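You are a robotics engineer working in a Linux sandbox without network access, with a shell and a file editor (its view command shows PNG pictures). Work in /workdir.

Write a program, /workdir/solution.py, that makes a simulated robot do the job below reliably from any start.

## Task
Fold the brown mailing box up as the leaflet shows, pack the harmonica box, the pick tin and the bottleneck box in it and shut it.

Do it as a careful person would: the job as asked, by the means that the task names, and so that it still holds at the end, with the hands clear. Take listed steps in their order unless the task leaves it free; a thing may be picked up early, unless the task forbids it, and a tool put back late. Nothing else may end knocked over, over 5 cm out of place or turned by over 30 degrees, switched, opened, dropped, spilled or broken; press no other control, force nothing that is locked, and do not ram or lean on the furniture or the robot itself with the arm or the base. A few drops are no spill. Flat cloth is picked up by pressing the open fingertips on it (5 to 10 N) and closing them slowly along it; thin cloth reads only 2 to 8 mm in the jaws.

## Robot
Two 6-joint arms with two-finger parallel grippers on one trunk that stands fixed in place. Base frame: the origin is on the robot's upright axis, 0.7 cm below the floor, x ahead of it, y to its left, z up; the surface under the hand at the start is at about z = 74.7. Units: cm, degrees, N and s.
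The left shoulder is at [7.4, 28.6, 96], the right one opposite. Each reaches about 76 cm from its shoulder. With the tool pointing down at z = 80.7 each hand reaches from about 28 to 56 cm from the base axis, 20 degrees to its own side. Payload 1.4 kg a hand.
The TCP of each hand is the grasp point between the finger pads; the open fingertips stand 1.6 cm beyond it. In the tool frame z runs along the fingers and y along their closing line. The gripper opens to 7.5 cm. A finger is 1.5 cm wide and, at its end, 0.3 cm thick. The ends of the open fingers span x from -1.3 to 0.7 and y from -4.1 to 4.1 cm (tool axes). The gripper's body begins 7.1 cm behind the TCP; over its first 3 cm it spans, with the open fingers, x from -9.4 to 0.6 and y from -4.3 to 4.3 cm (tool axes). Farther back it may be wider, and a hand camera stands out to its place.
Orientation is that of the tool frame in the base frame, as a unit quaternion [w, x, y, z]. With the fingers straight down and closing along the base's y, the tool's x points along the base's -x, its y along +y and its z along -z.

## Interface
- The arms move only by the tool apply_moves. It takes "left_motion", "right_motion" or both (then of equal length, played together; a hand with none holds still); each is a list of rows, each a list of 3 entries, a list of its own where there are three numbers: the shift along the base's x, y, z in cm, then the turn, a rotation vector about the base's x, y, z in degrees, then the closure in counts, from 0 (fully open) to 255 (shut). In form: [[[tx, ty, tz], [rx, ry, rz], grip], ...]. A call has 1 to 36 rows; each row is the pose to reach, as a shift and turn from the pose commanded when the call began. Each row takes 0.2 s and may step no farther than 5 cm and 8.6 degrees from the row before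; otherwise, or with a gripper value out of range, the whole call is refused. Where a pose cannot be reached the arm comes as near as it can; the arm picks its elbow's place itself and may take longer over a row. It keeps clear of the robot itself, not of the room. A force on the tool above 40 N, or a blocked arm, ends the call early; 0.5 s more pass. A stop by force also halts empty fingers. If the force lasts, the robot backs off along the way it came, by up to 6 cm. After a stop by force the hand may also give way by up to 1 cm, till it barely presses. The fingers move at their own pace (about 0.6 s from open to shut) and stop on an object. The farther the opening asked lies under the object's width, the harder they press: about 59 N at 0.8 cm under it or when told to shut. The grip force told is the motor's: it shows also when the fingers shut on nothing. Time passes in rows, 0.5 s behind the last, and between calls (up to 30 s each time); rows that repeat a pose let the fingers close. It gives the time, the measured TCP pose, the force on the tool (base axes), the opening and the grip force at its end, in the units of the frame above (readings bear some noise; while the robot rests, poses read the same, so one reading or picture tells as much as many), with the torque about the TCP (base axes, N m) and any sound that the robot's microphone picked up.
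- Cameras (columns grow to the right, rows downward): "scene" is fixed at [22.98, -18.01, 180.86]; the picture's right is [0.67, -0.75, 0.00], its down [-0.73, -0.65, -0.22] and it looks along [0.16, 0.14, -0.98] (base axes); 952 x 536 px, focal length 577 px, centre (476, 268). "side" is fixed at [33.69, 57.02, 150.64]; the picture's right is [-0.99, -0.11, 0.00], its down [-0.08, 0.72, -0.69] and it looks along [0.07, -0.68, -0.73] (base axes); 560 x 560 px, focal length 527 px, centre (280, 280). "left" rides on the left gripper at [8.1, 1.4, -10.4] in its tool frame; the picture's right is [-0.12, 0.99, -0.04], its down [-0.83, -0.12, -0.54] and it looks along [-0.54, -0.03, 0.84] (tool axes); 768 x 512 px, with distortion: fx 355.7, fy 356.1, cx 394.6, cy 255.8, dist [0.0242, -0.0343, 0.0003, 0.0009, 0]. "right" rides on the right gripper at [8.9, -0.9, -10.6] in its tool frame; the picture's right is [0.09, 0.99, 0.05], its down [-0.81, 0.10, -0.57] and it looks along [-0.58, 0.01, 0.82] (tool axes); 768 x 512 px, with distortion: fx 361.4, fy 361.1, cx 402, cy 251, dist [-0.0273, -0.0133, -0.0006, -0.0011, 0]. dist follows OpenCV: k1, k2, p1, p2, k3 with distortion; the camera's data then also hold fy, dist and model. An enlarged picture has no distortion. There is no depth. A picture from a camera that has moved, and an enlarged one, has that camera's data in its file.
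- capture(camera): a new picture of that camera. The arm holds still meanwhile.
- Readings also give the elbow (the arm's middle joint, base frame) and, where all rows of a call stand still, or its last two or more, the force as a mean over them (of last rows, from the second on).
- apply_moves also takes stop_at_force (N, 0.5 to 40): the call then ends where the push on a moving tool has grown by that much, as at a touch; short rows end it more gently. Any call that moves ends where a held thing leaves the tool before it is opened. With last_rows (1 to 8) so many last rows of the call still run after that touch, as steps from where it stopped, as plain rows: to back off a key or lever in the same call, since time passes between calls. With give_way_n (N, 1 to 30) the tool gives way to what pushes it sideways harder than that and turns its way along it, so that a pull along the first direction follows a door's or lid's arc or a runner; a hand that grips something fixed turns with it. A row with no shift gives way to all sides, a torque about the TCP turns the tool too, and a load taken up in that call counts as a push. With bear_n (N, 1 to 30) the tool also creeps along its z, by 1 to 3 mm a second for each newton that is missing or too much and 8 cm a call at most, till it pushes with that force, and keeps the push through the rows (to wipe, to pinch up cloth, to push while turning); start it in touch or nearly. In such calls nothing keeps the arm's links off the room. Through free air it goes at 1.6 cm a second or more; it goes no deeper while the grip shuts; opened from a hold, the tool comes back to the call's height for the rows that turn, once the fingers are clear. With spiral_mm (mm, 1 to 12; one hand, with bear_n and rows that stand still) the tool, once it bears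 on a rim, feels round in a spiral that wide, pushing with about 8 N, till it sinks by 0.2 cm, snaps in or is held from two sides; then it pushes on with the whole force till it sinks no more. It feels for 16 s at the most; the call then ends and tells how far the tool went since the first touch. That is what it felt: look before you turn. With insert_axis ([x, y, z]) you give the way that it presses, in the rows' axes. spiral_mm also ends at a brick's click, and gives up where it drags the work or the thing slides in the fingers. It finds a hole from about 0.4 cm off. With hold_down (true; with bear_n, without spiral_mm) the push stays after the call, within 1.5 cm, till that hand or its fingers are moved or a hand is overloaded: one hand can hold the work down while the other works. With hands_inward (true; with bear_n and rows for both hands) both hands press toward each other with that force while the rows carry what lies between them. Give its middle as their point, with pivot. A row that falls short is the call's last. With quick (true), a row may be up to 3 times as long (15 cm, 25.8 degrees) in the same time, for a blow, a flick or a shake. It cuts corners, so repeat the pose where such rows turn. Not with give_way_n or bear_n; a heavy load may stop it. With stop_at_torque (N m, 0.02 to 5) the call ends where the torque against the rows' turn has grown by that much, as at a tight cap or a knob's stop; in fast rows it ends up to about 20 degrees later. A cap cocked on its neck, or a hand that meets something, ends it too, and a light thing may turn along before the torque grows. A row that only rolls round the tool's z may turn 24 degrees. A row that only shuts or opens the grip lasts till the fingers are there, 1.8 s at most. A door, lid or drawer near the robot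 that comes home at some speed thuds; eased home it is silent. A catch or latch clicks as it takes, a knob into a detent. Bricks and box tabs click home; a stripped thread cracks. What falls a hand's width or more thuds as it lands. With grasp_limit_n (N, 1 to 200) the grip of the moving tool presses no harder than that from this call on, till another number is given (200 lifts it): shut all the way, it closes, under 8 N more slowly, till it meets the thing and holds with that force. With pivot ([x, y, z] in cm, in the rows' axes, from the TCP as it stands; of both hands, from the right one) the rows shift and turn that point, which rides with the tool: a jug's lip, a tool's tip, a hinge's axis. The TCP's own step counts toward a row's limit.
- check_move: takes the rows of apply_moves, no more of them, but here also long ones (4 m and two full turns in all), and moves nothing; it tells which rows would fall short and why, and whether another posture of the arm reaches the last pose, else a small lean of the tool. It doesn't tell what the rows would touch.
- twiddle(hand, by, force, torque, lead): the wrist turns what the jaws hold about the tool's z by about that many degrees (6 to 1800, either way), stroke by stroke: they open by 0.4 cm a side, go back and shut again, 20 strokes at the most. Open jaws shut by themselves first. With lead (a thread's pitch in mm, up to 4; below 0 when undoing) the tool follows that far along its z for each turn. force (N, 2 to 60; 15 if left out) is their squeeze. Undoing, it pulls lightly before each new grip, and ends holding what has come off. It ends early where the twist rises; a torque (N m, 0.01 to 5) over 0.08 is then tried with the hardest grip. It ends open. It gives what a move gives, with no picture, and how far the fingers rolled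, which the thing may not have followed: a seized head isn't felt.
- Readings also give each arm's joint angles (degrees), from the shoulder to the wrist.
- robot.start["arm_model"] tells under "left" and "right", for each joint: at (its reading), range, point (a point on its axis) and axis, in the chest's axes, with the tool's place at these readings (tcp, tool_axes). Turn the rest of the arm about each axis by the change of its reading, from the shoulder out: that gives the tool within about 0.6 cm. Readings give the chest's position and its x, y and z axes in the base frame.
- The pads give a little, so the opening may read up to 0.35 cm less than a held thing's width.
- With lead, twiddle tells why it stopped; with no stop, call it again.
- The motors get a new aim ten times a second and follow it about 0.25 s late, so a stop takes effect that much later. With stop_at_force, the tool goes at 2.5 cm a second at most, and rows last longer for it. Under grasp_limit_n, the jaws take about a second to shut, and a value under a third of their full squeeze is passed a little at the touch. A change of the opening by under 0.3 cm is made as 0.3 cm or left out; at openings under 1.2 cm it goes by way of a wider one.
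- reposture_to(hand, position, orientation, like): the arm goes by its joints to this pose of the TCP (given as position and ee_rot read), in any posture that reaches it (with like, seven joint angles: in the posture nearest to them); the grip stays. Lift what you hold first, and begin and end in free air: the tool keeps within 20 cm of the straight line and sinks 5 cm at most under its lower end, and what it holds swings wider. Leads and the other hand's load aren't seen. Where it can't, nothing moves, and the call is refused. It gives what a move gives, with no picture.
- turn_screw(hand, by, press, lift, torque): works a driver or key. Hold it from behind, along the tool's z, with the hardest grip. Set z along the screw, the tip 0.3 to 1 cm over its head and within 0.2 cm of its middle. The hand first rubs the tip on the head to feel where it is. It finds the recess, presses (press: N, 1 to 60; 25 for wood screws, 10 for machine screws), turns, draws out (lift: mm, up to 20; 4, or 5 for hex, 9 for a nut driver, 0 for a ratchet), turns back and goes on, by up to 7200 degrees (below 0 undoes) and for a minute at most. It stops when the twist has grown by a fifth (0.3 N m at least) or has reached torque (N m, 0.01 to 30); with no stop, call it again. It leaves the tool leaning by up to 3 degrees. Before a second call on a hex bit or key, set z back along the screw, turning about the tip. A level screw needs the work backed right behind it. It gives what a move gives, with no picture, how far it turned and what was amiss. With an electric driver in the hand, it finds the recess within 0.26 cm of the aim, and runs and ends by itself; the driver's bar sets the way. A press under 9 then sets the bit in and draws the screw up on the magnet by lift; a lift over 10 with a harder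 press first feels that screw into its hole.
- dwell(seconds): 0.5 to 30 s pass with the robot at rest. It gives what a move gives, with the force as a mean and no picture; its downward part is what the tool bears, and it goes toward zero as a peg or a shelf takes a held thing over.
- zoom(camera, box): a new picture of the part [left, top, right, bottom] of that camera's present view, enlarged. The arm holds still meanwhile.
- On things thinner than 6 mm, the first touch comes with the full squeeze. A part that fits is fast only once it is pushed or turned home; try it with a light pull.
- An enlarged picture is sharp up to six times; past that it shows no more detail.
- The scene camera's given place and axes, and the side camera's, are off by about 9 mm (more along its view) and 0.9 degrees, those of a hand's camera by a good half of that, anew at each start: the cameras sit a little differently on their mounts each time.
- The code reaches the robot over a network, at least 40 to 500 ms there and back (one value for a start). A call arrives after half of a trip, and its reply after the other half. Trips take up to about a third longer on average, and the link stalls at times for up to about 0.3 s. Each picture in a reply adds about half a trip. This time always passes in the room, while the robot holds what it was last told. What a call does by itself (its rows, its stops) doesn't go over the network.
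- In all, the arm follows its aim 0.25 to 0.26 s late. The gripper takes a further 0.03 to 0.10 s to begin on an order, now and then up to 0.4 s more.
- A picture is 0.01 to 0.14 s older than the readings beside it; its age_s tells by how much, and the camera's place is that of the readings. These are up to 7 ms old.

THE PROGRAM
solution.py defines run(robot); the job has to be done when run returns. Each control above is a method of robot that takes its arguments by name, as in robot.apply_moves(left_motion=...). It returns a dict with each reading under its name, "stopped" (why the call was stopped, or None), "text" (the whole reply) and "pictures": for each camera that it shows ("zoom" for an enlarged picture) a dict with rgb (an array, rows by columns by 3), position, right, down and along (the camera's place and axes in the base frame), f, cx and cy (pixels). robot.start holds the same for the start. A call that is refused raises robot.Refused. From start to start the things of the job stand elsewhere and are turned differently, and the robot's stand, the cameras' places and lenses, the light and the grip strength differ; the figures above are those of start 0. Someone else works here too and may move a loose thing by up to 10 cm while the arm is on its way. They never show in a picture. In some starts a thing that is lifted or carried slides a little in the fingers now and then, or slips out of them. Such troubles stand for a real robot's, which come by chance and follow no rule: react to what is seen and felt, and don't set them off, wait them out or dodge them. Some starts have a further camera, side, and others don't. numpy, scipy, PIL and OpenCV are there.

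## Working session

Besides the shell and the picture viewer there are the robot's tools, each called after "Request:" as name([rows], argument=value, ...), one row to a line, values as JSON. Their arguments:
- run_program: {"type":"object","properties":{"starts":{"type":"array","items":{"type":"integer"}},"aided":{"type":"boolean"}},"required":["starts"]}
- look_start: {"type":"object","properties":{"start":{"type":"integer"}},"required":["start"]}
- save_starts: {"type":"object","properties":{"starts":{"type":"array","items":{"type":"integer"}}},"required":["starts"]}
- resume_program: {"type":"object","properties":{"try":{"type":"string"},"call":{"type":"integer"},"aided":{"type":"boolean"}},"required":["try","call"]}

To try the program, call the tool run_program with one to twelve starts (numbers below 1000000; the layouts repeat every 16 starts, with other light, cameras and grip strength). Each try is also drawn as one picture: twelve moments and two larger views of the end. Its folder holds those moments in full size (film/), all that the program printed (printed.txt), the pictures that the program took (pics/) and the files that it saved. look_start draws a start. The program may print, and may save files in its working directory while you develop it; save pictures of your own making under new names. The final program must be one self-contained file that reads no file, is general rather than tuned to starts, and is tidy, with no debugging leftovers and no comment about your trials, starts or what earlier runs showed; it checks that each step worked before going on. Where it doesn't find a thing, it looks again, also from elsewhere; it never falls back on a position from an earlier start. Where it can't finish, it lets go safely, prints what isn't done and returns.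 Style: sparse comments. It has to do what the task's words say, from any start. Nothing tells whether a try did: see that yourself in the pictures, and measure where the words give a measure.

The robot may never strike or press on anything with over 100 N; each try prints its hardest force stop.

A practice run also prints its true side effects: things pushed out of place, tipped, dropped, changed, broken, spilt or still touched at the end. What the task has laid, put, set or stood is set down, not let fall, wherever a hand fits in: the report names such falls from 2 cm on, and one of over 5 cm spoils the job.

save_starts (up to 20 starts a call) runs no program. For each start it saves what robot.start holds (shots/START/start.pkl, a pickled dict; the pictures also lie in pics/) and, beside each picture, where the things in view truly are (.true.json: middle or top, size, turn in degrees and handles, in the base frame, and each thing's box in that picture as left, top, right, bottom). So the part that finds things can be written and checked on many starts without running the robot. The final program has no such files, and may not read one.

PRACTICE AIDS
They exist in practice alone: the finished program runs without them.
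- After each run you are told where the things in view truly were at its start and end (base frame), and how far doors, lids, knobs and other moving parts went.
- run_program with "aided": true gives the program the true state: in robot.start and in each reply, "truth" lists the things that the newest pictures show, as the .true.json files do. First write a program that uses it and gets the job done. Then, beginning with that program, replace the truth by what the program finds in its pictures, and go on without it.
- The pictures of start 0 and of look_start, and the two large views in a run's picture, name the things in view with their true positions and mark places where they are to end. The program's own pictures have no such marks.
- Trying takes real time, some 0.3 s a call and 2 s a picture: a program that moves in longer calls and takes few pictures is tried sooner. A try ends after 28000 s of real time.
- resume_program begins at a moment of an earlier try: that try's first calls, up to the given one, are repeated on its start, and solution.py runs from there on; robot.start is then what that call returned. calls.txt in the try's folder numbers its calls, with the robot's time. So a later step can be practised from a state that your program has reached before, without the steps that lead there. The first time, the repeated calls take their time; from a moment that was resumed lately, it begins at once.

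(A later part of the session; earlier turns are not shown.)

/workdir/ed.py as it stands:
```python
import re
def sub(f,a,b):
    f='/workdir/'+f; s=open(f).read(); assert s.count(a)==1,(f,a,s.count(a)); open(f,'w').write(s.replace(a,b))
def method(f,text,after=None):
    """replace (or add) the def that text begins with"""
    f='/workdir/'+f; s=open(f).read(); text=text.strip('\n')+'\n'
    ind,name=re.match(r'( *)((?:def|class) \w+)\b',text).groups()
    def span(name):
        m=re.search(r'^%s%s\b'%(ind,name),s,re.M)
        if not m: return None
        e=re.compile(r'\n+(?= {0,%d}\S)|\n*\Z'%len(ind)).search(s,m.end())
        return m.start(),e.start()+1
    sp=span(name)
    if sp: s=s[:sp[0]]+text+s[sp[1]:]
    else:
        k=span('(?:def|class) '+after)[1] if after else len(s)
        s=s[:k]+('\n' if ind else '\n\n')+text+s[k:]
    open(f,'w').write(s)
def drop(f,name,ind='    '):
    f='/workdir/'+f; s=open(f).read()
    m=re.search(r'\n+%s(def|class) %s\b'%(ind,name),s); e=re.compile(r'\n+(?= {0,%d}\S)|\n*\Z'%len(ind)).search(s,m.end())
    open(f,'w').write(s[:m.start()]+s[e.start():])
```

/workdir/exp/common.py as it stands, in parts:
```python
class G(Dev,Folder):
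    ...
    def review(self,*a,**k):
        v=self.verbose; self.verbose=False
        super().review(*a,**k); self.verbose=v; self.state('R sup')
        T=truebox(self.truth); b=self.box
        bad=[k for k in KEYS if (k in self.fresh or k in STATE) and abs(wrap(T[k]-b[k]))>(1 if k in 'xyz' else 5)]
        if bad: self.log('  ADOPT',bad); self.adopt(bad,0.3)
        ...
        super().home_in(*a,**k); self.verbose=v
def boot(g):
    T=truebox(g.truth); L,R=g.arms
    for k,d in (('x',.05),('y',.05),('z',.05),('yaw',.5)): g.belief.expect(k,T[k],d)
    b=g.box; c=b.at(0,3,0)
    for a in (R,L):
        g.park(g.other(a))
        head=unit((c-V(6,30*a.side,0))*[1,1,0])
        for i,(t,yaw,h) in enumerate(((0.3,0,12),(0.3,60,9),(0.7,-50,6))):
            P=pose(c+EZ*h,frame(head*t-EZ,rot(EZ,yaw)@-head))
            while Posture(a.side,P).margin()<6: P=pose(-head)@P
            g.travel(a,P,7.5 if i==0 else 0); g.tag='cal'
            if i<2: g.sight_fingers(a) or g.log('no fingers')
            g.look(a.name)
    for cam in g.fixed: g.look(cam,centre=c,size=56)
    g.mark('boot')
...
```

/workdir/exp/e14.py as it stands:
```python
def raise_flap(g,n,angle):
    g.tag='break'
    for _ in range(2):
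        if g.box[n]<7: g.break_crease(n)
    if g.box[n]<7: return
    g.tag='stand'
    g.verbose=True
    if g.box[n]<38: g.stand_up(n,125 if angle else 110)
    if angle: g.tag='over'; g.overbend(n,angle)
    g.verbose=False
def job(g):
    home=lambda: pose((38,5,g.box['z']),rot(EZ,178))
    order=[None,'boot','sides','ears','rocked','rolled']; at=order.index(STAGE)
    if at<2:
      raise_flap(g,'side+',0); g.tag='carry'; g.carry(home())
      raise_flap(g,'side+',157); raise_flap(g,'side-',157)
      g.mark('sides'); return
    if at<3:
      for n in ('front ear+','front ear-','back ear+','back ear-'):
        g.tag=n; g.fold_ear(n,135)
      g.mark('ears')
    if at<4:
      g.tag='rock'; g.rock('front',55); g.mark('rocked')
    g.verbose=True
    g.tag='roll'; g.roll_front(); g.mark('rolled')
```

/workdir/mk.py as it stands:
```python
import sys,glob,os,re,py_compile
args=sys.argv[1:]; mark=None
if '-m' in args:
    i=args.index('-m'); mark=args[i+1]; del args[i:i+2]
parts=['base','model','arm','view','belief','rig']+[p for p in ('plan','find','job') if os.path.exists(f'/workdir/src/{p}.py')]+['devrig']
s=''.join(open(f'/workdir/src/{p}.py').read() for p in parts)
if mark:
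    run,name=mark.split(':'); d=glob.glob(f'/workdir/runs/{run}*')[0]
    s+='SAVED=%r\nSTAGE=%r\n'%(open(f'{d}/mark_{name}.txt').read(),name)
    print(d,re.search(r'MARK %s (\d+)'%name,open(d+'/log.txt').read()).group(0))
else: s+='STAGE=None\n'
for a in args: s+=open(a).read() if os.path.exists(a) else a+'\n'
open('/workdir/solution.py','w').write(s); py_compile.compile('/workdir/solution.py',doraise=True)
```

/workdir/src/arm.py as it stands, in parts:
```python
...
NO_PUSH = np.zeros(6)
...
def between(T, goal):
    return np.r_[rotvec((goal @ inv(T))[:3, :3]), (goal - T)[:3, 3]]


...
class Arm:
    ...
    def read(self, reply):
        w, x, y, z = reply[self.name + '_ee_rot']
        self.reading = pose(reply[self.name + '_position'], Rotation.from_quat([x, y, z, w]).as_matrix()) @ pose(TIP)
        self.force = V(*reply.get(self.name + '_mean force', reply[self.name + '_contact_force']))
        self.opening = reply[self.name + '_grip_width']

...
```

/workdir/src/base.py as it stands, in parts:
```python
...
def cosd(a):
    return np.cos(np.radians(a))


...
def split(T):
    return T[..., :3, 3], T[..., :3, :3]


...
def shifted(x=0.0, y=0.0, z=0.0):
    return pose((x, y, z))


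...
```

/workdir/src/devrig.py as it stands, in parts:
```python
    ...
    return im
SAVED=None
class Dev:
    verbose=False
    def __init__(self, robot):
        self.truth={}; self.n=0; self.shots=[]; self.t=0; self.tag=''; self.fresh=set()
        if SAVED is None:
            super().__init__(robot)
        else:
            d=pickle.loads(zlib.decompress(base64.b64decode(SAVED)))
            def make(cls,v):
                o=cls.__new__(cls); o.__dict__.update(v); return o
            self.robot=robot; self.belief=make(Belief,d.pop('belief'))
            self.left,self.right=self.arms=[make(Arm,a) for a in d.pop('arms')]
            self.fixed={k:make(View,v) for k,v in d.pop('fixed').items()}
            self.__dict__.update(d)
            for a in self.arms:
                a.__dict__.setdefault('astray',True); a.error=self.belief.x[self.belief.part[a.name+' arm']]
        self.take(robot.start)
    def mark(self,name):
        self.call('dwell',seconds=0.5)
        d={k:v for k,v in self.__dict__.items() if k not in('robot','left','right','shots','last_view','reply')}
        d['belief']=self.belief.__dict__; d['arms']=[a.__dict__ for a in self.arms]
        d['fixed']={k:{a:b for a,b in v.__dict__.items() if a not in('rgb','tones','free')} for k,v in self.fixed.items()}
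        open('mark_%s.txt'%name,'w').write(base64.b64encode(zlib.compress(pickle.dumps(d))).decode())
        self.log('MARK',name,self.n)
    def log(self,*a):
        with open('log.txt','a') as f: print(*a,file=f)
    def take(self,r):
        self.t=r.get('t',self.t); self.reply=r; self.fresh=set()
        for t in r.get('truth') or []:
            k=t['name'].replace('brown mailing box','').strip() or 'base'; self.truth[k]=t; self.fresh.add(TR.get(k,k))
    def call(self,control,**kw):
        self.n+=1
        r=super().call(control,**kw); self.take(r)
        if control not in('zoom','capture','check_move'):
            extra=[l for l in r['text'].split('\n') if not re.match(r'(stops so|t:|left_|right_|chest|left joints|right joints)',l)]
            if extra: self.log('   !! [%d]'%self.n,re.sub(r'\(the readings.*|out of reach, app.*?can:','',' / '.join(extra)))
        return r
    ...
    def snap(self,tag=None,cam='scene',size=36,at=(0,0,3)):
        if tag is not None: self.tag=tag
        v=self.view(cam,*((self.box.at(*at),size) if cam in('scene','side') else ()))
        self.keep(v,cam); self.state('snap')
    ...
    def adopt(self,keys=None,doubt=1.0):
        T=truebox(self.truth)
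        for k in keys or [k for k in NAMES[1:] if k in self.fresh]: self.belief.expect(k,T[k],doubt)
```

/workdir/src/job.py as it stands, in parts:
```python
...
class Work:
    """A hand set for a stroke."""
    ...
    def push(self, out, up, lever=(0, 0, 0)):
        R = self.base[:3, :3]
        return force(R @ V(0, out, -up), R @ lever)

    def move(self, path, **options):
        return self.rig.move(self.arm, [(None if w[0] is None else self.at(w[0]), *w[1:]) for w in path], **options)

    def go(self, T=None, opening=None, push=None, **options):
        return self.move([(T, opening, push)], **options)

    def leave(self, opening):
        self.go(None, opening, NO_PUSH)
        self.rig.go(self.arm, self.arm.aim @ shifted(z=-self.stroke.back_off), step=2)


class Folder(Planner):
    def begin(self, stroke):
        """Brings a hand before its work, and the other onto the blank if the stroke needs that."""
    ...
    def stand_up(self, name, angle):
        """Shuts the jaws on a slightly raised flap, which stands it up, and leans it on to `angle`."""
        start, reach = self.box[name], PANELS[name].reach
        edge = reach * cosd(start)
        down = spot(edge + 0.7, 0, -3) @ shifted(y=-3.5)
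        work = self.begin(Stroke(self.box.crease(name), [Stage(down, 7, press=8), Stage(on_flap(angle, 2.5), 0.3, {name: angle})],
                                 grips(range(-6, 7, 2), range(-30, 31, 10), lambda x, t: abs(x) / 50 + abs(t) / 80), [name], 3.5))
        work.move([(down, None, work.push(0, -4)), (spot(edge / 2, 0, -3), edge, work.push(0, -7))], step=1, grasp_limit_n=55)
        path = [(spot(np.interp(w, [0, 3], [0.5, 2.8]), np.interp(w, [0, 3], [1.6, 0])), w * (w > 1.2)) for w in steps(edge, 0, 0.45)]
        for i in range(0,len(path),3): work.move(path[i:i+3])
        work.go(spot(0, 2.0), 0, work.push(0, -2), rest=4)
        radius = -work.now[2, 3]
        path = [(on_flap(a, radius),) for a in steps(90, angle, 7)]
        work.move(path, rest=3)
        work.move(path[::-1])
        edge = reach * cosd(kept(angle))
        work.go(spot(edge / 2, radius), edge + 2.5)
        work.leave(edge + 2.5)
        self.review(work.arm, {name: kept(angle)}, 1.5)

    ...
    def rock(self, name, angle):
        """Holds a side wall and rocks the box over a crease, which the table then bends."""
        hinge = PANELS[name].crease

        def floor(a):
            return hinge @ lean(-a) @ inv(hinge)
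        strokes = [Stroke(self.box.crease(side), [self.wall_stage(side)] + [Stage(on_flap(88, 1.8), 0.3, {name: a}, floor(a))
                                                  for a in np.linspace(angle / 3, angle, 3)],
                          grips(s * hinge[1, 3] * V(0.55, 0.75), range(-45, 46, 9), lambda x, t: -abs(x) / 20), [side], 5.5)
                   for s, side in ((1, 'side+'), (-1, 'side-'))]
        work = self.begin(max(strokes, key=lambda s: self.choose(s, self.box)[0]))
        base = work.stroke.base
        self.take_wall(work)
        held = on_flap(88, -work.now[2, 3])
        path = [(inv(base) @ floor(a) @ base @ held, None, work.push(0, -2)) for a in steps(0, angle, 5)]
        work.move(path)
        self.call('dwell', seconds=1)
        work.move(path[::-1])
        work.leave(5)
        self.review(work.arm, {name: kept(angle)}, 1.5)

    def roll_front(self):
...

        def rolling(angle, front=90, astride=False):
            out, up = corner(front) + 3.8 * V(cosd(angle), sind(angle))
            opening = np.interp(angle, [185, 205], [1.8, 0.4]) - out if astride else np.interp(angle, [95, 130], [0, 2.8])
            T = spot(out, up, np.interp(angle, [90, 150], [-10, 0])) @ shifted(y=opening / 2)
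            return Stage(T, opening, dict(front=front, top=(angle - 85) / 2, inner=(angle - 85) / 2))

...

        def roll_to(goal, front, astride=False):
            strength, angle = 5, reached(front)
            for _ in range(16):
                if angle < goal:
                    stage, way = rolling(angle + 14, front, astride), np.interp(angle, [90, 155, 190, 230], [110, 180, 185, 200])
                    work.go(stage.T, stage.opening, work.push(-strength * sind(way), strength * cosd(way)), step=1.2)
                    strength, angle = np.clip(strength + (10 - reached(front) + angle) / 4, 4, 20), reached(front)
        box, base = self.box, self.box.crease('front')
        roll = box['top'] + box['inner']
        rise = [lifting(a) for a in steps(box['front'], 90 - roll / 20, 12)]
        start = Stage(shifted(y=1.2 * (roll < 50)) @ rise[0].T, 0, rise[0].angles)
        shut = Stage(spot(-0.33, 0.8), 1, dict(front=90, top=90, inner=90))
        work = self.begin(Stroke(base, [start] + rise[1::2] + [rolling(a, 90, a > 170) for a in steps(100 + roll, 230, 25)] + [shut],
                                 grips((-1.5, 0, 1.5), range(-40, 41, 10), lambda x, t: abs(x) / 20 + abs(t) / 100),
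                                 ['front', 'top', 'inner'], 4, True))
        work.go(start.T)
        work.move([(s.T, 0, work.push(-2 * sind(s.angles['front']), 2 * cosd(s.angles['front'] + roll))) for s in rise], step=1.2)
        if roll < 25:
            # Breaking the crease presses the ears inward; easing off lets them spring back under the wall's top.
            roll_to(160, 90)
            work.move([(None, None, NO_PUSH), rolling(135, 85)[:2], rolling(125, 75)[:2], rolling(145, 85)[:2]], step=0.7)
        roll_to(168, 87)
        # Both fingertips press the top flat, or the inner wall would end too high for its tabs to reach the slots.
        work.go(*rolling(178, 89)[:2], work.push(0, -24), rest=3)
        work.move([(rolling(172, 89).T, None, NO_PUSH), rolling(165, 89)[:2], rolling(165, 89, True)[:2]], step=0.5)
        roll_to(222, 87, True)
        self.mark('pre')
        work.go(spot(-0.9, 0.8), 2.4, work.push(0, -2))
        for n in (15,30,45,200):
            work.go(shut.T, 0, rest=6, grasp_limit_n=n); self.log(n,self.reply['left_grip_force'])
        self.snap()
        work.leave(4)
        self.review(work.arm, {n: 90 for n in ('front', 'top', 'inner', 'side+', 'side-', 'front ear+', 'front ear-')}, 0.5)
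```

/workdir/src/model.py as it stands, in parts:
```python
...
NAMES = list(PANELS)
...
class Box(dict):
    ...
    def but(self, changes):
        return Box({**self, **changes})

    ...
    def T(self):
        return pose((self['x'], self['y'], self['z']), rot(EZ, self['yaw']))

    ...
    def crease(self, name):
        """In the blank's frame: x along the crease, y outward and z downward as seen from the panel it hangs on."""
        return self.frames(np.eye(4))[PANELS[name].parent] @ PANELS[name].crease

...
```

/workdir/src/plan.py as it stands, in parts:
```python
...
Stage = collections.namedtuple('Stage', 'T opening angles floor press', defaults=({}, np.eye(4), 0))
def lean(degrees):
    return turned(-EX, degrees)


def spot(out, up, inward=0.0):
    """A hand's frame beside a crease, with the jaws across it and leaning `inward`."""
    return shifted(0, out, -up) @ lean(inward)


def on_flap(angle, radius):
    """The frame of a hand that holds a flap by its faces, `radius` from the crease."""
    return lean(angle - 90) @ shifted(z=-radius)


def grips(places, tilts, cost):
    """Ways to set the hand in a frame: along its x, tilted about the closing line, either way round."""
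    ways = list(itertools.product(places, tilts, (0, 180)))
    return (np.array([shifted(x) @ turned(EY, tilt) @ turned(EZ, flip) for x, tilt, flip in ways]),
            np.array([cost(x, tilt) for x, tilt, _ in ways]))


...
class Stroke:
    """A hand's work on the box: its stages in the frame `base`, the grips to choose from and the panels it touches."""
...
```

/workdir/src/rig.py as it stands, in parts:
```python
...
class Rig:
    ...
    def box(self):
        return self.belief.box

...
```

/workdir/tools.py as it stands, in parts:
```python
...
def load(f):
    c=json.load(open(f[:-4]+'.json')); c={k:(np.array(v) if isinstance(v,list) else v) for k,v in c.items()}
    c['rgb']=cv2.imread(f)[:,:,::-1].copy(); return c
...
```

```bash
cd /workdir && python3 - <<'EOF'
s=open('mk.py').read()
s=s.replace("    run,name=mark.split(':');","    run,name,*call=mark.split(':');")
s=s.replace("    print(d,re.search","""    if call:
        import pickle
        f=open(d+'/moves.pkl','rb'); last={}
        try:
            while True:
                m=pickle.load(f)
                if m['n']<=int(call[0]): last[m['side']]=[m['sent'].tolist(),m['rows'][-1][0].tolist(),float(m['rows'][-1][1]),m['rows'][-1][2].tolist()]
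        except EOFError: pass
        s+='SYNC=%r\\n'%((int(call[0]),last),)
    print(d,re.search""")
open('mk.py','w').write(s)
s=open('src/devrig.py').read()
s=s.replace("SAVED=None\n","SAVED=SYNC=None\n")
s=s.replace("        self.take(robot.start)\n","""        if SYNC:
            self.n=SYNC[0]
            for a in self.arms:
                a.read(robot.start)
                if a.side in SYNC[1]: a.sent,a.wanted,a.wanted_opening,a.push=[np.array(v) for v in SYNC[1][a.side]]; a.wanted_opening=float(a.wanted_opening)
        self.take(robot.start)
""")
s=s.replace("if not re.match(r'(stops so|","if not re.match(r'(None|stops so|")
open('src/devrig.py','w').write(s)
s=open('exp/common.py').read()
s=s.replace("def boot(g):","""def rework(g,arm,name):
    base=g.box.crease(name)
    st=Stroke(base,[Stage(spot(0,2),1)],grips(np.arange(-7,7.1,0.5),range(-40,41,5),lambda x,t:0),[name])
    A=inv(g.box.T@base)@arm.aim
    return Work(g,st,arm,min(st.grips,key=lambda G:norm(between(G,A)[:3])+abs(G[0,3]-A[0,3])))
def boot(g):""")
open('exp/common.py','w').write(s)
EOF
cat > exp/e15.py <<'EOF'
def job(g):
    g.verbose=True; g.tag='lock'; w=rework(g,g.left,'front')
    w.go(spot(-1.7,0.7),4,w.push(0,-2))
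    for n in (15,30,200):
        w.go(spot(-0.5,0.6),0,rest=6,grasp_limit_n=n); g.log(n,g.reply['left_grip_force'])
    for k in range(3):
        w.go(None,None,rest=4,grasp_limit_n=8)
        w.go(None,None,rest=4,grasp_limit_n=200)
    w.go(None,3); g.snap()
EOF
python3 mk.py -m 042:rolled:257 exp/common.py exp/e15.py
```

```text
/workdir/runs/042_start7 MARK rolled 267
```

Request:
resume_program(try="042_start7", call=257, aided=true)

```text
start 7: the program ran to its end; ended at 643 s after 12 calls; force stops 0; side effects: wj box lid is still touched; picture: runs/049_start7/film.png
truly, at the start (base frame, cm): brown mailing box middle [36.7, 19.4, 73.7], turned 170.0 degrees; harmonica box middle [66.9, 11.5, 75.8], turned 157.0 degrees; brown mailing box inside top [36.7, 19.2, 73.9], turned 170.0 degrees; pick tin middle [66.4, 4.9, 75.6], turned 166.0 degrees; bottleneck box middle [61.2, -2.2, 76.0], turned 83.0 degrees; teal band t-shirt middle [32.4, -41.2, 76.7], its own corners (two of the hem, then the upper outer ends) [[24.5, -41.4, 73.7], [31.7, -40.8, 73.7], [37.0, -51.3, 73.7], [27.2, -33.4, 73.7]], the middle of its top edge [40.7, -43.8, 74.1], 20% lying open; brown mailing box right side middle [25.6, 21.2, 73.7], turned to 0.0 degrees (shut 90.0, open 0.0); brown mailing box front wall middle [38.7, 30.9, 73.7], turned to -0.0 degrees (shut 90.0, open 0.0); brown mailing box right front ear middle [27.6, 32.8, 73.7], turned to -0.0 degrees (shut 90.0, open 0.0); brown mailing box wall top middle [39.1, 33.8, 73.7], turned to -0.0 degrees (shut 90.0, open 0.0); brown mailing box inner wall middle [39.6, 36.6, 73.7], turned to 0.0 degrees (shut 90.0, open 0.0); brown mailing box back wall middle [34.7, 7.8, 73.7], turned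 to -0.0 degrees (shut 90.0, open 0.0); brown mailing box right back ear middle [23.7, 9.7, 73.7], turned to 0.0 degrees (shut 90.0, open 0.0); brown mailing box left side middle [47.8, 17.5, 73.7], turned to 0.0 degrees (shut 90.0, open 0.0); brown mailing box left front ear middle [49.7, 29.1, 73.7], turned to -0.0 degrees (shut 90.0, open 0.0); brown mailing box left back ear middle [45.8, 6.0, 73.7], turned to 0.0 degrees (shut 90.0, open 0.0)
truly, at the end (base frame, cm): brown mailing box middle [38.1, 5.1, 73.7], turned 178.0 degrees; harmonica box middle [66.9, 11.5, 75.8], turned 157.0 degrees; brown mailing box inside top [38.1, 4.9, 73.9], turned 178.0 degrees; pick tin middle [66.4, 4.9, 75.6], turned 166.0 degrees; bottleneck box middle [61.2, -2.2, 76.0], turned 83.0 degrees; brown mailing box front wall middle [38.4, 14.2, 76.3], turned to 89.8 degrees (shut 90.0, open 0.0); brown mailing box inner wall middle [38.4, 13.5, 76.5], turned to 108.6 degrees (shut 90.0, open 0.0); brown mailing box wall top middle [38.4, 13.9, 78.9], turned to 69.7 degrees (shut 90.0, open 0.0); brown mailing box right front ear middle [32.6, 14.1, 76.4], turned to 89.6 degrees (shut 90.0, open 0.0); brown mailing box lid middle [37.2, -17.8, 73.7], turned to 0.0 degrees (shut 90.0, open 0.0); brown mailing box left lid wing middle [47.4, -18.6, 73.7], turned to 0.9 degrees (shut 90.0, open 0.0); brown mailing box left front ear middle [44.2, 13.7, 76.3], turned to 89.6 degrees (shut 90.0, open 0.0); brown mailing box lid flap middle [36.8, -28.6, 73.7], turned to 0.1 degrees (shut 90.0, open 0.0); brown mailing box right side middle [29.4, 5.4, 76.3], turned to 88.4 degrees (shut 90.0, open 0.0); brown mailing box back wall middle [37.6, -6.6, 73.7], turned to -0.0 degrees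 (shut 90.0, open 0.0); brown mailing box left side middle [46.8, 4.8, 76.3], turned to 88.6 degrees (shut 90.0, open 0.0)
truly, parts that move: brown mailing box right side turns from 90 (shut) to 0 (open) degrees: 0 at the start, 0 to 90 on the way, 88.4 at the end; brown mailing box front wall turns from 90 (shut) to 0 (open) degrees: -0 at the start, -0 to 93.8 on the way, 89.8 at the end; brown mailing box right front ear turns from 90 (shut) to 0 (open) degrees: -0 at the start, -0 to 110 on the way, 89.6 at the end; brown mailing box wall top turns from 90 (shut) to 0 (open) degrees: -0 at the start, -0 to 96.9 on the way, 69.7 at the end; brown mailing box inner wall turns from 90 (shut) to 0 (open) degrees: 0 at the start, 0 to 108.7 on the way, 108.6 at the end; brown mailing box back wall turns from 90 (shut) to 0 (open) degrees: -0 at the start, -0 to 2.9 on the way, -0 at the end; brown mailing box right back ear turns from 90 (shut) to 0 (open) degrees: 0 at the start, 0 to 77.1 on the way, 77.1 at the end; brown mailing box left side turns from 90 (shut) to 0 (open) degrees: 0 at the start, 0 to 90 on the way, 88.6 at the end
```

```bash
cd /workdir && ./lg | cut -c1-200
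```

```text
runs/049_start7
[258] lock :  S-=90 S+=90 FE-=90 FE+=90 F=88 T=91 I=51 | L[1.8 -7.3 0.8] F[-0 1 -0] w4.0
[259] lock :  F=89 I=71 | L[1.8 -8.2 0.3] F[-1 2 0] w2.5
15 9.4
[260] lock :  S-=89 S+=88 F=90 T=72 I=108 | L[1.9 -8.7 0.3] F[0 0 1] w0.9
30 35.1
[261] lock :   | L[1.9 -8.7 0.3] F[1 -0 -0] w0.9
200 35.3
[262] lock :   | L[1.9 -8.7 0.3] F[1 -0 0] w0.9
[263] lock :   | L[1.9 -8.7 0.3] F[1 -1 -0] w0.9
[264] lock :   | L[1.9 -8.7 0.3] F[1 -0 0] w0.9
[265] lock :   | L[1.9 -8.7 0.3] F[2 -1 -0] w0.9
[266] lock :   | L[1.9 -8.7 0.3] F[1 -1 0] w0.9
[267] lock :   | L[1.9 -8.7 0.3] F[1 -1 -0] w0.9
[268] lock :  T=70 I=109 | L[1.8 -8.7 0.3] F[1 -0 -0] w3.0
[269] lock snap:  S-=89 S+=88 FE-=90 FE+=90 BE-=77? BE+=77? F=90 T=70 I=109 W-=1 W+=1? | L[1.8 -8.7 0.3] F[1 -0 -0] w3.0
```

```bash
cd /workdir && cat > exp/e15.py <<'EOF'
def job(g):
    g.verbose=True; g.tag='lock'; w=rework(g,g.left,'front')
    w.go(spot(-1.7,0.7),4,w.push(0,-2))
    w.go(spot(-0.5,0.6),0,rest=6,grasp_limit_n=40)
    w.go(None,3,NO_PUSH); w.go(spot(-0.4,8)); w.go(None,0)
    g.snap('z','scene',14,(3,-8,2))
    w.go(spot(-0.5,5.5),step=1)
    for n in (8,16,24,32):
        w.go(None,None,w.push(0,-n),rest=2); g.log([l for l in g.reply['text'].split('\n') if not re.match('left_|right_|chest',l)])
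    g.snap('z','scene',14,(3,-8,2))
    w.go(spot(-0.5,8),None,NO_PUSH); g.snap('z','scene',14,(3,-8,2))
    g.adopt(NAMES[1:]); g.mark('locked')
EOF
python3 mk.py -m 042:rolled:257 exp/common.py exp/e15.py
```

```text
/workdir/runs/042_start7 MARK rolled 267
```

Request:
resume_program(try="042_start7", call=257, aided=true)

```text
start 7: the program ran to its end; ended at 643 s after 15 calls; force stops 0; side effects: wj box lid is still touched; picture: runs/050_start7/film.png
truly, at the start (base frame, cm): brown mailing box middle [36.7, 19.4, 73.7], turned 170.0 degrees; harmonica box middle [66.9, 11.5, 75.8], turned 157.0 degrees; brown mailing box inside top [36.7, 19.2, 73.9], turned 170.0 degrees; pick tin middle [66.4, 4.9, 75.6], turned 166.0 degrees; bottleneck box middle [61.2, -2.2, 76.0], turned 83.0 degrees; teal band t-shirt middle [32.4, -41.2, 76.7], its own corners (two of the hem, then the upper outer ends) [[24.5, -41.4, 73.7], [31.7, -40.8, 73.7], [37.0, -51.3, 73.7], [27.2, -33.4, 73.7]], the middle of its top edge [40.7, -43.8, 74.1], 20% lying open; brown mailing box right side middle [25.6, 21.2, 73.7], turned to 0.0 degrees (shut 90.0, open 0.0); brown mailing box front wall middle [38.7, 30.9, 73.7], turned to -0.0 degrees (shut 90.0, open 0.0); brown mailing box right front ear middle [27.6, 32.8, 73.7], turned to -0.0 degrees (shut 90.0, open 0.0); brown mailing box wall top middle [39.1, 33.8, 73.7], turned to -0.0 degrees (shut 90.0, open 0.0); brown mailing box inner wall middle [39.6, 36.6, 73.7], turned to 0.0 degrees (shut 90.0, open 0.0); brown mailing box back wall middle [34.7, 7.8, 73.7], turned to -0.0 degrees (shut 90.0, open 0.0); brown mailing box right back ear middle [23.7, 9.7, 73.7], turned to 0.0 degrees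 (shut 90.0, open 0.0); brown mailing box left side middle [47.8, 17.5, 73.7], turned to 0.0 degrees (shut 90.0, open 0.0); brown mailing box left front ear middle [49.7, 29.1, 73.7], turned to -0.0 degrees (shut 90.0, open 0.0); brown mailing box left back ear middle [45.8, 6.0, 73.7], turned to 0.0 degrees (shut 90.0, open 0.0)
truly, at the end (base frame, cm): brown mailing box middle [38.1, 5.1, 73.7], turned 178.0 degrees; harmonica box middle [66.9, 11.5, 75.8], turned 157.0 degrees; brown mailing box inside top [38.1, 4.9, 73.9], turned 178.0 degrees; pick tin middle [66.4, 4.9, 75.6], turned 166.0 degrees; bottleneck box middle [61.2, -2.2, 76.0], turned 83.0 degrees; brown mailing box lid middle [37.2, -17.8, 73.7], turned to 0.2 degrees (shut 90.0, open 0.0); brown mailing box wall top middle [38.4, 13.9, 78.9], turned to 82.5 degrees (shut 90.0, open 0.0); brown mailing box left lid wing middle [47.4, -18.6, 73.7], turned to 0.9 degrees (shut 90.0, open 0.0); brown mailing box inner wall middle [38.4, 13.5, 76.4], turned to 96.6 degrees (shut 90.0, open 0.0); brown mailing box front wall middle [38.4, 14.3, 76.3], turned to 89.5 degrees (shut 90.0, open 0.0); brown mailing box right front ear middle [32.6, 14.1, 76.3], turned to 89.6 degrees (shut 90.0, open 0.0); brown mailing box left front ear middle [44.2, 13.7, 76.3], turned to 89.6 degrees (shut 90.0, open 0.0); brown mailing box lid flap middle [36.8, -28.6, 73.7], turned to 0.1 degrees (shut 90.0, open 0.0); brown mailing box back wall middle [37.6, -6.6, 73.7], turned to -0.3 degrees (shut 90.0, open 0.0); brown mailing box right side middle [29.4, 5.4, 76.3], turned to 88.8 degrees (shut 90.0, open 0.0); brown mailing box right lid wing middle [27.0, -17.8, 73.7], turned to 0.7 degrees (shut 90.0,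 open 0.0)
truly, parts that move: brown mailing box right side turns from 90 (shut) to 0 (open) degrees: 0 at the start, 0 to 90 on the way, 88.8 at the end; brown mailing box front wall turns from 90 (shut) to 0 (open) degrees: -0 at the start, -0 to 90 on the way, 89.5 at the end; brown mailing box right front ear turns from 90 (shut) to 0 (open) degrees: -0 at the start, -0 to 89.6 on the way, 89.6 at the end; brown mailing box wall top turns from 90 (shut) to 0 (open) degrees: -0 at the start, -0 to 96.9 on the way, 82.5 at the end; brown mailing box inner wall turns from 90 (shut) to 0 (open) degrees: 0 at the start, 0 to 108.1 on the way, 96.6 at the end; brown mailing box back wall turns from 90 (shut) to 0 (open) degrees: -0 at the start, -0.4 to -0 on the way, -0.3 at the end; brown mailing box right back ear turns from 90 (shut) to 0 (open) degrees: 0 at the start, 0 to 0 on the way, 0 at the end; brown mailing box left side turns from 90 (shut) to 0 (open) degrees: 0 at the start, 0 to 90 on the way, 88.5 at the end
```

```bash
cd /workdir && ./lg | cut -c1-200; python3 tools.py -t z -c 3 -H 450
```

```text
runs/050_start7
[258] lock :  S-=90 S+=90 FE+=90 F=88 T=91 I=51 | L[1.8 -7.3 0.8] F[-0 1 -0] w4.0
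[259] lock :  S-=88 S+=88 F=90 T=72 I=108 | L[1.9 -8.7 0.6] F[-1 1 1] w0.9
[260] lock :  T=75 I=104 | L[1.7 -8.7 0.6] F[2 0 0] w3.0
[261] lock :  T=75 | L[1.7 -8.7 7.8] F[2 1 -1] w3.0
[262] lock :   | L[1.6 -8.8 8.0] F[-2 1 -1] w0.0
[263] z snap:  S-=88? S+=88 FE-=90 FE+=90 BE-=77? BE+=77? F=90 T=76 I=103 W-=1 W+=1 | L[1.6 -8.8 8.0] F[-2 1 -1] w0.0
[264] z :   | L[1.4 -8.6 5.9] F[-1 0 1] w0.0
[265] z :  T=79 I=100 | L[1.5 -8.8 5.3] F[-2 1 6] w0.0
['t: 632.5', "left joints allow a turn about the tool's z of: [150.0, -90.0]", 'stops so far: 1, the hardest at 40 N']
   !! [266] heard: click, click
[266] z :  T=80 I=99 | L[1.5 -8.8 5.3] F[0 -0 14] w0.0
['t: 634.4', "left joints allow a turn about the tool's z of: [150.0, -90.0]", 'heard: click, click', 'stops so far: 1, the hardest at 40 N']
[267] z :   | L[1.5 -8.7 5.3] F[-2 1 22] w0.0
['t: 636.1', "left joints allow a turn about the tool's z of: [150.0, -90.0]", 'stops so far: 1, the hardest at 40 N']
[268] z :  T=82 I=97 | L[1.6 -8.9 5.2] F[-0 1 28] w0.0
['t: 637.9', "left joints allow a turn about the tool's z of: [150.0, -90.0]", 'stops so far: 1, the hardest at 40 N']
[269] z snap:  S-=88? S+=89 FE-=90 FE+=90 BE-=77? BE+=77? F=90 T=82 I=97 W-=1 W+=1 | L[1.6 -8.9 5.2] F[-0 1 28] w0.0
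[270] z :   | L[1.6 -8.7 7.8] F[1 -0 -3] w0.0
[271] z snap:  S-=88? S+=89 FE-=90 FE+=90 BE-=77? BE+=77? F=90 T=82 I=97 W-=1 W+=1 | L[1.6 -8.7 7.8] F[1 -0 -3] w0.0
MARK locked 272
/workdir/runs/050_start7 3
```

View /workdir/tmp/v.png

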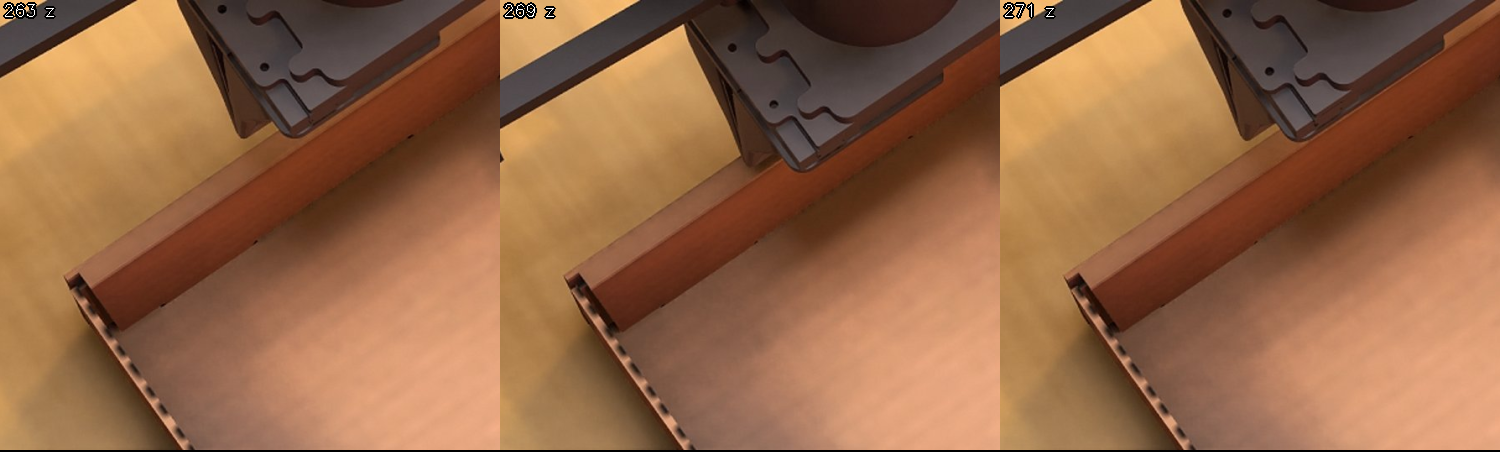

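```bash
cd /workdir && cat > tmp/e.py <<'EOF'
from ed import *
s=open('src/job.py').read()
a=s.index("        if roll < 25:"); b=s.index("        self.review(work.arm, {n: 90 for n in ('front', 'top'")
s=s[:a]+'''        if roll < 35:
            # The first crease has to take half of the bend, or the tabs end above their slots. It can only away from the ears.
            roll_to(152, 90)
            for front in (82, 74, 66, 58, 52, 66, 80): work.move([(*rolling(158, front)[:2], work.push(1.5 * (front < 83), -5))], step=0.7)
        roll_to(222, 86)
        work.go(spot(-0.9, 0.6), 2.4, work.push(0, -2))
        work.go(shut.T, 0, rest=6, grasp_limit_n=45)
        work.go(None, 3, NO_PUSH)
        work.move([(spot(-0.4, 7.5),), (None, 0), (spot(-0.4, 5.4),), (None, None, work.push(0, -26))], step=1.5, rest=3)
        work.leave(0)
'''+s[b:]
s=s.replace('def rolling(angle, front=90, astride=False):','def rolling(angle, front=90):')
s=s.replace("opening = np.interp(angle, [185, 205], [1.8, 0.4]) - out if astride else np.interp(angle, [95, 130], [0, 2.8])","opening = np.interp(angle, [95, 150, 185, 205], [0, 2.1, 2.1, 0.6]) - 3.8 * min(cosd(angle), 0)")
s=s.replace('def roll_to(goal, front, astride=False):','def roll_to(goal, front):').replace('rolling(angle + 14, front, astride)','rolling(angle + 14, front)').replace('rolling(a, 90, a > 170)','rolling(a)').replace('spot(-0.33, 0.8)','spot(-0.33, 0.6)')
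s=s.replace("        for i in range(0,len(path),3): work.move(path[i:i+3])\n","        work.move(path)\n")
open('src/job.py','w').write(s)
EOF
PYTHONPATH=. python3 tmp/e.py; python3 mk.py -m 040:rocked exp/common.py exp/e14.py
```

```text
/workdir/runs/040_start7 MARK rocked 208
```

Request:
resume_program(try="040_start7", call=208, aided=true)

```text
start 7: the program ran to its end; ended at 484 s after 46 calls; force stops 0; side effects: wj box inner is still touched; wj box lid is still touched; picture: runs/051_start7/film.png
truly, at the start (base frame, cm): brown mailing box middle [36.7, 19.4, 73.7], turned 170.0 degrees; harmonica box middle [66.9, 11.5, 75.8], turned 157.0 degrees; brown mailing box inside top [36.7, 19.2, 73.9], turned 170.0 degrees; pick tin middle [66.4, 4.9, 75.6], turned 166.0 degrees; bottleneck box middle [61.2, -2.2, 76.0], turned 83.0 degrees; teal band t-shirt middle [32.4, -41.2, 76.7], its own corners (two of the hem, then the upper outer ends) [[24.5, -41.4, 73.7], [31.7, -40.8, 73.7], [37.0, -51.3, 73.7], [27.2, -33.4, 73.7]], the middle of its top edge [40.7, -43.8, 74.1], 20% lying open; brown mailing box right side middle [25.6, 21.2, 73.7], turned to 0.0 degrees (shut 90.0, open 0.0); brown mailing box front wall middle [38.7, 30.9, 73.7], turned to -0.0 degrees (shut 90.0, open 0.0); brown mailing box right front ear middle [27.6, 32.8, 73.7], turned to -0.0 degrees (shut 90.0, open 0.0); brown mailing box wall top middle [39.1, 33.8, 73.7], turned to -0.0 degrees (shut 90.0, open 0.0); brown mailing box inner wall middle [39.6, 36.6, 73.7], turned to 0.0 degrees (shut 90.0, open 0.0); brown mailing box back wall middle [34.7, 7.8, 73.7], turned to -0.0 degrees (shut 90.0, open 0.0); brown mailing box right back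 ear middle [23.7, 9.7, 73.7], turned to 0.0 degrees (shut 90.0, open 0.0); brown mailing box left side middle [47.8, 17.5, 73.7], turned to 0.0 degrees (shut 90.0, open 0.0); brown mailing box left front ear middle [49.7, 29.1, 73.7], turned to -0.0 degrees (shut 90.0, open 0.0); brown mailing box left back ear middle [45.8, 6.0, 73.7], turned to 0.0 degrees (shut 90.0, open 0.0)
truly, at the end (base frame, cm): brown mailing box middle [35.8, 4.4, 73.7], turned -177.0 degrees; harmonica box middle [66.9, 11.5, 75.8], turned 157.0 degrees; brown mailing box inside top [35.8, 4.2, 73.9], turned -177.0 degrees; pick tin middle [66.4, 4.9, 75.6], turned 166.0 degrees; bottleneck box middle [61.2, -2.2, 76.0], turned 83.0 degrees; brown mailing box inner wall middle [35.3, 14.4, 81.3], turned to 1.4 degrees (shut 90.0, open 0.0); brown mailing box lid middle [36.9, -18.5, 73.7], turned to 0.0 degrees (shut 90.0, open 0.0); brown mailing box wall top middle [35.3, 15.5, 78.7], turned to 46.8 degrees (shut 90.0, open 0.0); brown mailing box left lid wing middle [47.1, -18.4, 73.7], turned to 0.2 degrees (shut 90.0, open 0.0); brown mailing box front wall middle [35.3, 14.6, 76.0], turned to 64.7 degrees (shut 90.0, open 0.0); brown mailing box left front ear middle [43.2, 13.2, 77.5], turned to 95.8 degrees (shut 90.0, open 0.0); brown mailing box lid flap middle [37.4, -29.3, 73.7], turned to 0.0 degrees (shut 90.0, open 0.0); brown mailing box right front ear middle [27.5, 12.5, 77.5], turned to 95.9 degrees (shut 90.0, open 0.0); brown mailing box back wall middle [36.4, -7.4, 73.7], turned to -0.0 degrees (shut 90.0, open 0.0); brown mailing box right lid wing middle [26.7, -19.4, 73.7], turned to 0.6 degrees (shut 90.0, open 0.0); brown mailing box left back ear middle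 [44.2, -4.6, 77.4], turned to 80.0 degrees (shut 90.0, open 0.0)
truly, parts that move: brown mailing box right side turns from 90 (shut) to 0 (open) degrees: 0 at the start, 0 to 79.8 on the way, 26.9 at the end; brown mailing box front wall turns from 90 (shut) to 0 (open) degrees: -0 at the start, -0 to 132.2 on the way, 64.7 at the end; brown mailing box right front ear turns from 90 (shut) to 0 (open) degrees: -0 at the start, -0 to 161.4 on the way, 95.9 at the end; brown mailing box wall top turns from 90 (shut) to 0 (open) degrees: -0 at the start, -0 to 83.1 on the way, 46.8 at the end; brown mailing box inner wall turns from 90 (shut) to 0 (open) degrees: 0 at the start, -4.1 to 13.4 on the way, 1.4 at the end; brown mailing box back wall turns from 90 (shut) to 0 (open) degrees: -0 at the start, -0.4 to 3.2 on the way, -0 at the end; brown mailing box right back ear turns from 90 (shut) to 0 (open) degrees: 0 at the start, 0 to 80.1 on the way, 80.1 at the end; brown mailing box left side turns from 90 (shut) to 0 (open) degrees: 0 at the start, 0 to 80.7 on the way, 53 at the end
```

```bash
cd /workdir && ./lg | cut -c1-200 | tail -n +6
```

```text
[217] roll : TILT1 FE-=113 FE+=108 F=94 T=16 I=12 | L[-0.1 -8.7 8.4] F[1 -5 2] w3.0
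[218] roll :  FE-=115 FE+=109 T=21 I=13 | L[-0.0 -8.9 8.1] F[1 -4 4] w3.9
[219] roll :  FE-=117 T=30 | L[-0.0 -8.7 7.8] F[0 -4 5] w4.5
[220] roll :  FE-=114 FE+=112 T=41 | L[-0.0 -8.6 7.4] F[0 -2 3] w5.3
[221] roll :  S-=78 FE-=113 T=52 | L[-0.0 -8.5 6.9] F[-0 -1 4] w5.6
[222] roll :  FE-=110 FE+=110 F=94 T=53 I=12 | L[-0.1 -9.2 6.8] F[-2 2 4] w5.7
[223] roll :  I=11 | L[-0.1 -9.4 6.7] F[-5 3 5] w5.7
[224] roll :  FE-=107 FE+=108 F=93 I=9 | L[-0.2 -10.1 6.5] F[-5 2 5] w5.7
[225] roll :  FE-=106 FE+=107 I=8 | L[-0.2 -10.6 6.3] F[-1 1 7] w5.7
[226] roll :  FE-=104 FE+=104 T=51 I=6 | L[-0.3 -11.1 6.2] F[-1 2 9] w5.7
[227] roll :  FE-=96 FE+=96 F=91 T=33 I=2 | L[0.2 -11.7 6.1] F[1 -3 3] w5.6
[228] roll :  FE-=98 FE+=97 | L[0.3 -11.5 6.2] F[-1 -3 5] w5.6
[229] roll : TILT1 FE-=113 FE+=110 F=94 T=34 B=1 | L[0.4 -10.6 6.5] F[-1 -6 0] w4.8
[230] roll : TILT2 FE-=116 FE+=113 T=35 | L[0.6 -10.6 6.6] F[3 -7 3] w5.1
[231] roll :  FE+=117 T=36 | L[0.8 -10.7 6.2] F[-2 -6 1] w5.4
[232] roll :  FE-=118 FE+=120 F=96 T=39 | L[0.8 -10.8 6.1] F[3 -6 6] w5.8
[233] roll :  FE-=117 FE+=122 T=42 | L[0.8 -10.8 6.1] F[-3 -2 12] w5.8
[234] roll :  S+=76 FE-=122 FE+=128 F=97 T=45 | L[0.8 -10.6 6.0] F[-1 -4 13] w5.8
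[235] roll :  S+=75 FE-=132 FE+=140 F=99 T=48 | L[0.8 -10.4 5.9] F[4 -5 16] w5.8
[236] roll :  S+=72 FE-=142 FE+=148 F=103 T=51 | L[0.8 -10.1 5.7] F[-0 -4 18] w5.8
[237] roll :  S+=70 FE-=148 FE+=151 F=105 T=60 | L[0.7 -9.8 5.5] F[2 -3 21] w5.8
[238] roll :  S+=66 FE-=154 FE+=154 F=108 T=68 | L[0.4 -9.4 5.3] F[2 -2 21] w5.2
[239] roll :  S+=61 FE-=155 FE+=155 F=111 I=-1 | L[0.4 -8.9 5.1] F[1 -2 21] w4.8
[240] roll :  S+=56 FE-=157 FE+=157 F=115 T=72 | L[0.4 -8.5 4.8] F[1 -3 24] w4.8
[241] roll :  S-=50 S+=50 FE-=160 FE+=161 F=121 T=73 | L[0.4 -7.9 4.4] F[2 -1 24] w4.1
[242] roll :  S-=45 S+=45 FE-=162 F=124 T=76 | L[0.5 -7.7 4.2] F[1 0 24] w3.9
[243] roll :  S-=41 S+=41 FE-=159 FE+=159 F=126 T=78 | L[0.5 -7.6 3.9] F[2 1 24] w3.9
[244] roll :  S-=37 S+=37 F=129 T=77 | L[0.4 -7.5 3.9] F[1 4 26] w3.9
[245] roll :  S-=32 S+=32 FE-=160 FE+=160 F=131 | L[0.2 -6.3 3.5] F[5 -0 21] w2.4
[246] roll :  S-=28 S+=28 FE-=161 FE+=161 T=83 I=-4 | L[0.2 -5.9 3.5] F[6 2 22] w1.1
[247] roll :  S-=27 S+=27 F=132 T=78 I=-1 | L[0.1 -6.6 3.3] F[7 -0 17] w3.0
[248] roll :  FE-=96 FE+=96 F=38 I=7 | L[6.5 -12.9 1.2] F[-1 -2 4] w0.0
[249] roll :  S-=53 F=80 T=47 I=1 | L[0.9 -9.5 5.0] F[-1 -0 -1] w0.0
[250] roll :  F=65 | L[1.5 -9.0 9.1] F[-4 1 -1] w0.0
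   [251] scene 0.24 BAD
   [252] side 0.19 BAD
   [253] left 0.20 BAD
[253] roll R sup: box 35.8 4.4 -177 (+2.0 +0.8 +0.0 -5) S-=53?(90) S+=27?(90) FE-=96(90) FE+=96(90) BE-=80 BE+=80? F=65(90) T=47(90) I=1(90) 
  ADOPT ['x', 'yaw', 'front', 'top', 'inner', 'front ear+', 'front ear-']
MARK rolled 254
```

```bash
cd /workdir && cat > tmp/e.py <<'EOF'
from ed import *
s=open('src/job.py').read()
a=s.index("        if roll < 35:"); b=s.index("        roll_to(222, 86)")
s=s[:a]+s[b:]
open('src/job.py','w').write(s)
method('src/job.py','''    def raise_front(self):
        """Holds the inner wall, stands the front wall up and bends its top over, away from the ears."""
        def stage(front, roll):
            angles = {'front': front, 'top': roll - min(roll / 2, 13), 'inner': min(roll / 2, 13)}
            return Stage(inv(base) @ box.but(angles).crease('inner') @ on_flap(angles['inner'], 2.2), 0, angles)
        box, base = self.box, self.box.crease('front')
        front, roll = box['front'], box['top'] + box['inner']
        start = stage(front, roll)
        start = Stage(start.T @ shifted(z=-1.3) @ lean(max(50 - front - roll, 0)) @ shifted(z=1.3), 4.5, start.angles)
        knots = np.array([(front + 4, max(roll, 20)), (86, max(roll, 20)), (60, 70), (32, 102), (42, 52)])
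        stages = [stage(*k) for a, b in zip(knots, knots[1:]) for k in np.linspace(a, b, 9)[1:]]
        work = self.begin(Stroke(base, [start] + stages[3::4], grips((-2, 0, 2), range(-40, 41, 10), lambda x, t: abs(x) / 20 + abs(t) / 100),
                                 ['inner'], 4))
        work.go(start.T, step=1.5)
        work.go(None, 0, grasp_limit_n=50, rest=3)
        for i in range(0,32,4): work.move([(s.T, None, work.push(0, -2)) for s in stages[i:i+4]])
        work.leave(4)
        self.review(work.arm, {'front': 42, 'top': 48}, 1.5)
''',after='rock')
sub('exp/e14.py',"    g.tag='roll';","    g.tag='raise'; g.raise_front(); g.mark('raised')\n    g.tag='roll';")
EOF
PYTHONPATH=. python3 tmp/e.py; python3 mk.py -m 040:rocked exp/common.py exp/e14.py; ./py dry.py 7
```

```text
/workdir/runs/040_start7 MARK rocked 208
== 7
MARK raised t=24
MARK rolled t=54
```

Request:
resume_program(try="040_start7", call=208, aided=true)

```text
start 7: the program ran to its end; ended at 477 s after 39 calls; force stops 0; side effects: wj box lid is still touched; picture: runs/052_start7/film.png
truly, at the start (base frame, cm): brown mailing box middle [36.7, 19.4, 73.7], turned 170.0 degrees; harmonica box middle [66.9, 11.5, 75.8], turned 157.0 degrees; brown mailing box inside top [36.7, 19.2, 73.9], turned 170.0 degrees; pick tin middle [66.4, 4.9, 75.6], turned 166.0 degrees; bottleneck box middle [61.2, -2.2, 76.0], turned 83.0 degrees; teal band t-shirt middle [32.4, -41.2, 76.7], its own corners (two of the hem, then the upper outer ends) [[24.5, -41.4, 73.7], [31.7, -40.8, 73.7], [37.0, -51.3, 73.7], [27.2, -33.4, 73.7]], the middle of its top edge [40.7, -43.8, 74.1], 20% lying open; brown mailing box right side middle [25.6, 21.2, 73.7], turned to 0.0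 degrees (shut 90.0, open 0.0); brown mailing box front wall middle [38.7, 30.9, 73.7], turned to -0.0 degrees (shut 90.0, open 0.0); brown mailing box right front ear middle [27.6, 32.8, 73.7], turned to -0.0 degrees (shut 90.0, open 0.0); brown mailing box wall top middle [39.1, 33.8, 73.7], turned to -0.0 degrees (shut 90.0, open 0.0); brown mailing box inner wall middle [39.6, 36.6, 73.7], turned to 0.0 degrees (shut 90.0, open 0.0); brown mailing box back wall middle [34.7, 7.8, 73.7], turned to -0.0 degrees (shut 90.0, open 0.0); brown mailing box right back ear middle [23.7, 9.7, 73.7], turned to 0.0 degrees (shut 90.0, open 0.0); brown mailing box left side middle [47.8, 17.5, 73.7], turned to 0.0 degrees (shut 90.0, open 0.0); brown mailing box left front ear middle [49.7, 29.1, 73.7], turned to -0.0 degrees (shut 90.0, open 0.0); brown mailing box left back ear middle [45.8, 6.0, 73.7], turned to 0.0 degrees (shut 90.0, open 0.0)
truly, at the end (base frame, cm): brown mailing box middle [35.6, 4.0, 73.7], turned -178.0 degrees; harmonica box middle [66.9, 11.5, 75.8], turned 157.0 degrees; brown mailing box inside top [35.6, 3.8, 73.9], turned -178.0 degrees; pick tin middle [66.4, 4.9, 75.6], turned 166.0 degrees; bottleneck box middle [61.2, -2.2, 76.0], turned 83.0 degrees; brown mailing box lid middle [36.5, -18.9, 73.7], turned to 0.5 degrees (shut 90.0, open 0.0); brown mailing box left lid wing middle [46.7, -18.8, 73.7], turned to 0.3 degrees (shut 90.0, open 0.0); brown mailing box inner wall middle [35.0, 18.6, 77.5], turned to 77.9 degrees (shut 90.0, open 0.0); brown mailing box left front ear middle [41.4, 13.5, 76.7], turned to 81.4 degrees (shut 90.0, open 0.0); brown mailing box right front ear middle [28.7, 13.8, 76.7], turned to 65.3 degrees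 (shut 90.0, open 0.0); brown mailing box front wall middle [35.1, 15.6, 74.3], turned to 12.2 degrees (shut 90.0, open 0.0); brown mailing box wall top middle [35.0, 18.5, 74.9], turned to 4.2 degrees (shut 90.0, open 0.0); brown mailing box lid flap middle [37.0, -29.7, 73.7], turned to 0.0 degrees (shut 90.0, open 0.0); brown mailing box back wall middle [36.1, -7.7, 73.7], turned to -0.7 degrees (shut 90.0, open 0.0); brown mailing box right lid wing middle [26.4, -19.7, 73.7], turned to 0.6 degrees (shut 90.0, open 0.0); brown mailing box left back ear middle [42.3, -5.1, 76.8], turned to 80.0 degrees (shut 90.0, open 0.0)
truly, parts that move: brown mailing box right side turns from 90 (shut) to 0 (open) degrees: 0 at the start, 0 to 89.5 on the way, 89.5 at the end; brown mailing box front wall turns from 90 (shut) to 0 (open) degrees: -0 at the start, -0 to 75.4 on the way, 12.2 at the end; brown mailing box right front ear turns from 90 (shut) to 0 (open) degrees: -0 at the start, -0 to 85.5 on the way, 65.3 at the end; brown mailing box wall top turns from 90 (shut) to 0 (open) degrees: -0 at the start, -0.2 to 15.4 on the way, 4.2 at the end; brown mailing box inner wall turns from 90 (shut) to 0 (open) degrees: 0 at the start, 0 to 142.4 on the way, 77.9 at the end; brown mailing box back wall turns from 90 (shut) to 0 (open) degrees: -0 at the start, -0.7 to -0 on the way, -0.7 at the end; brown mailing box right back ear turns from 90 (shut) to 0 (open) degrees: 0 at the start, 0 to 80.1 on the way, 80.1 at the end; brown mailing box left side turns from 90 (shut) to 0 (open) degrees: 0 at the start, 0 to 80.7 on the way, 80.4 at the end
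```

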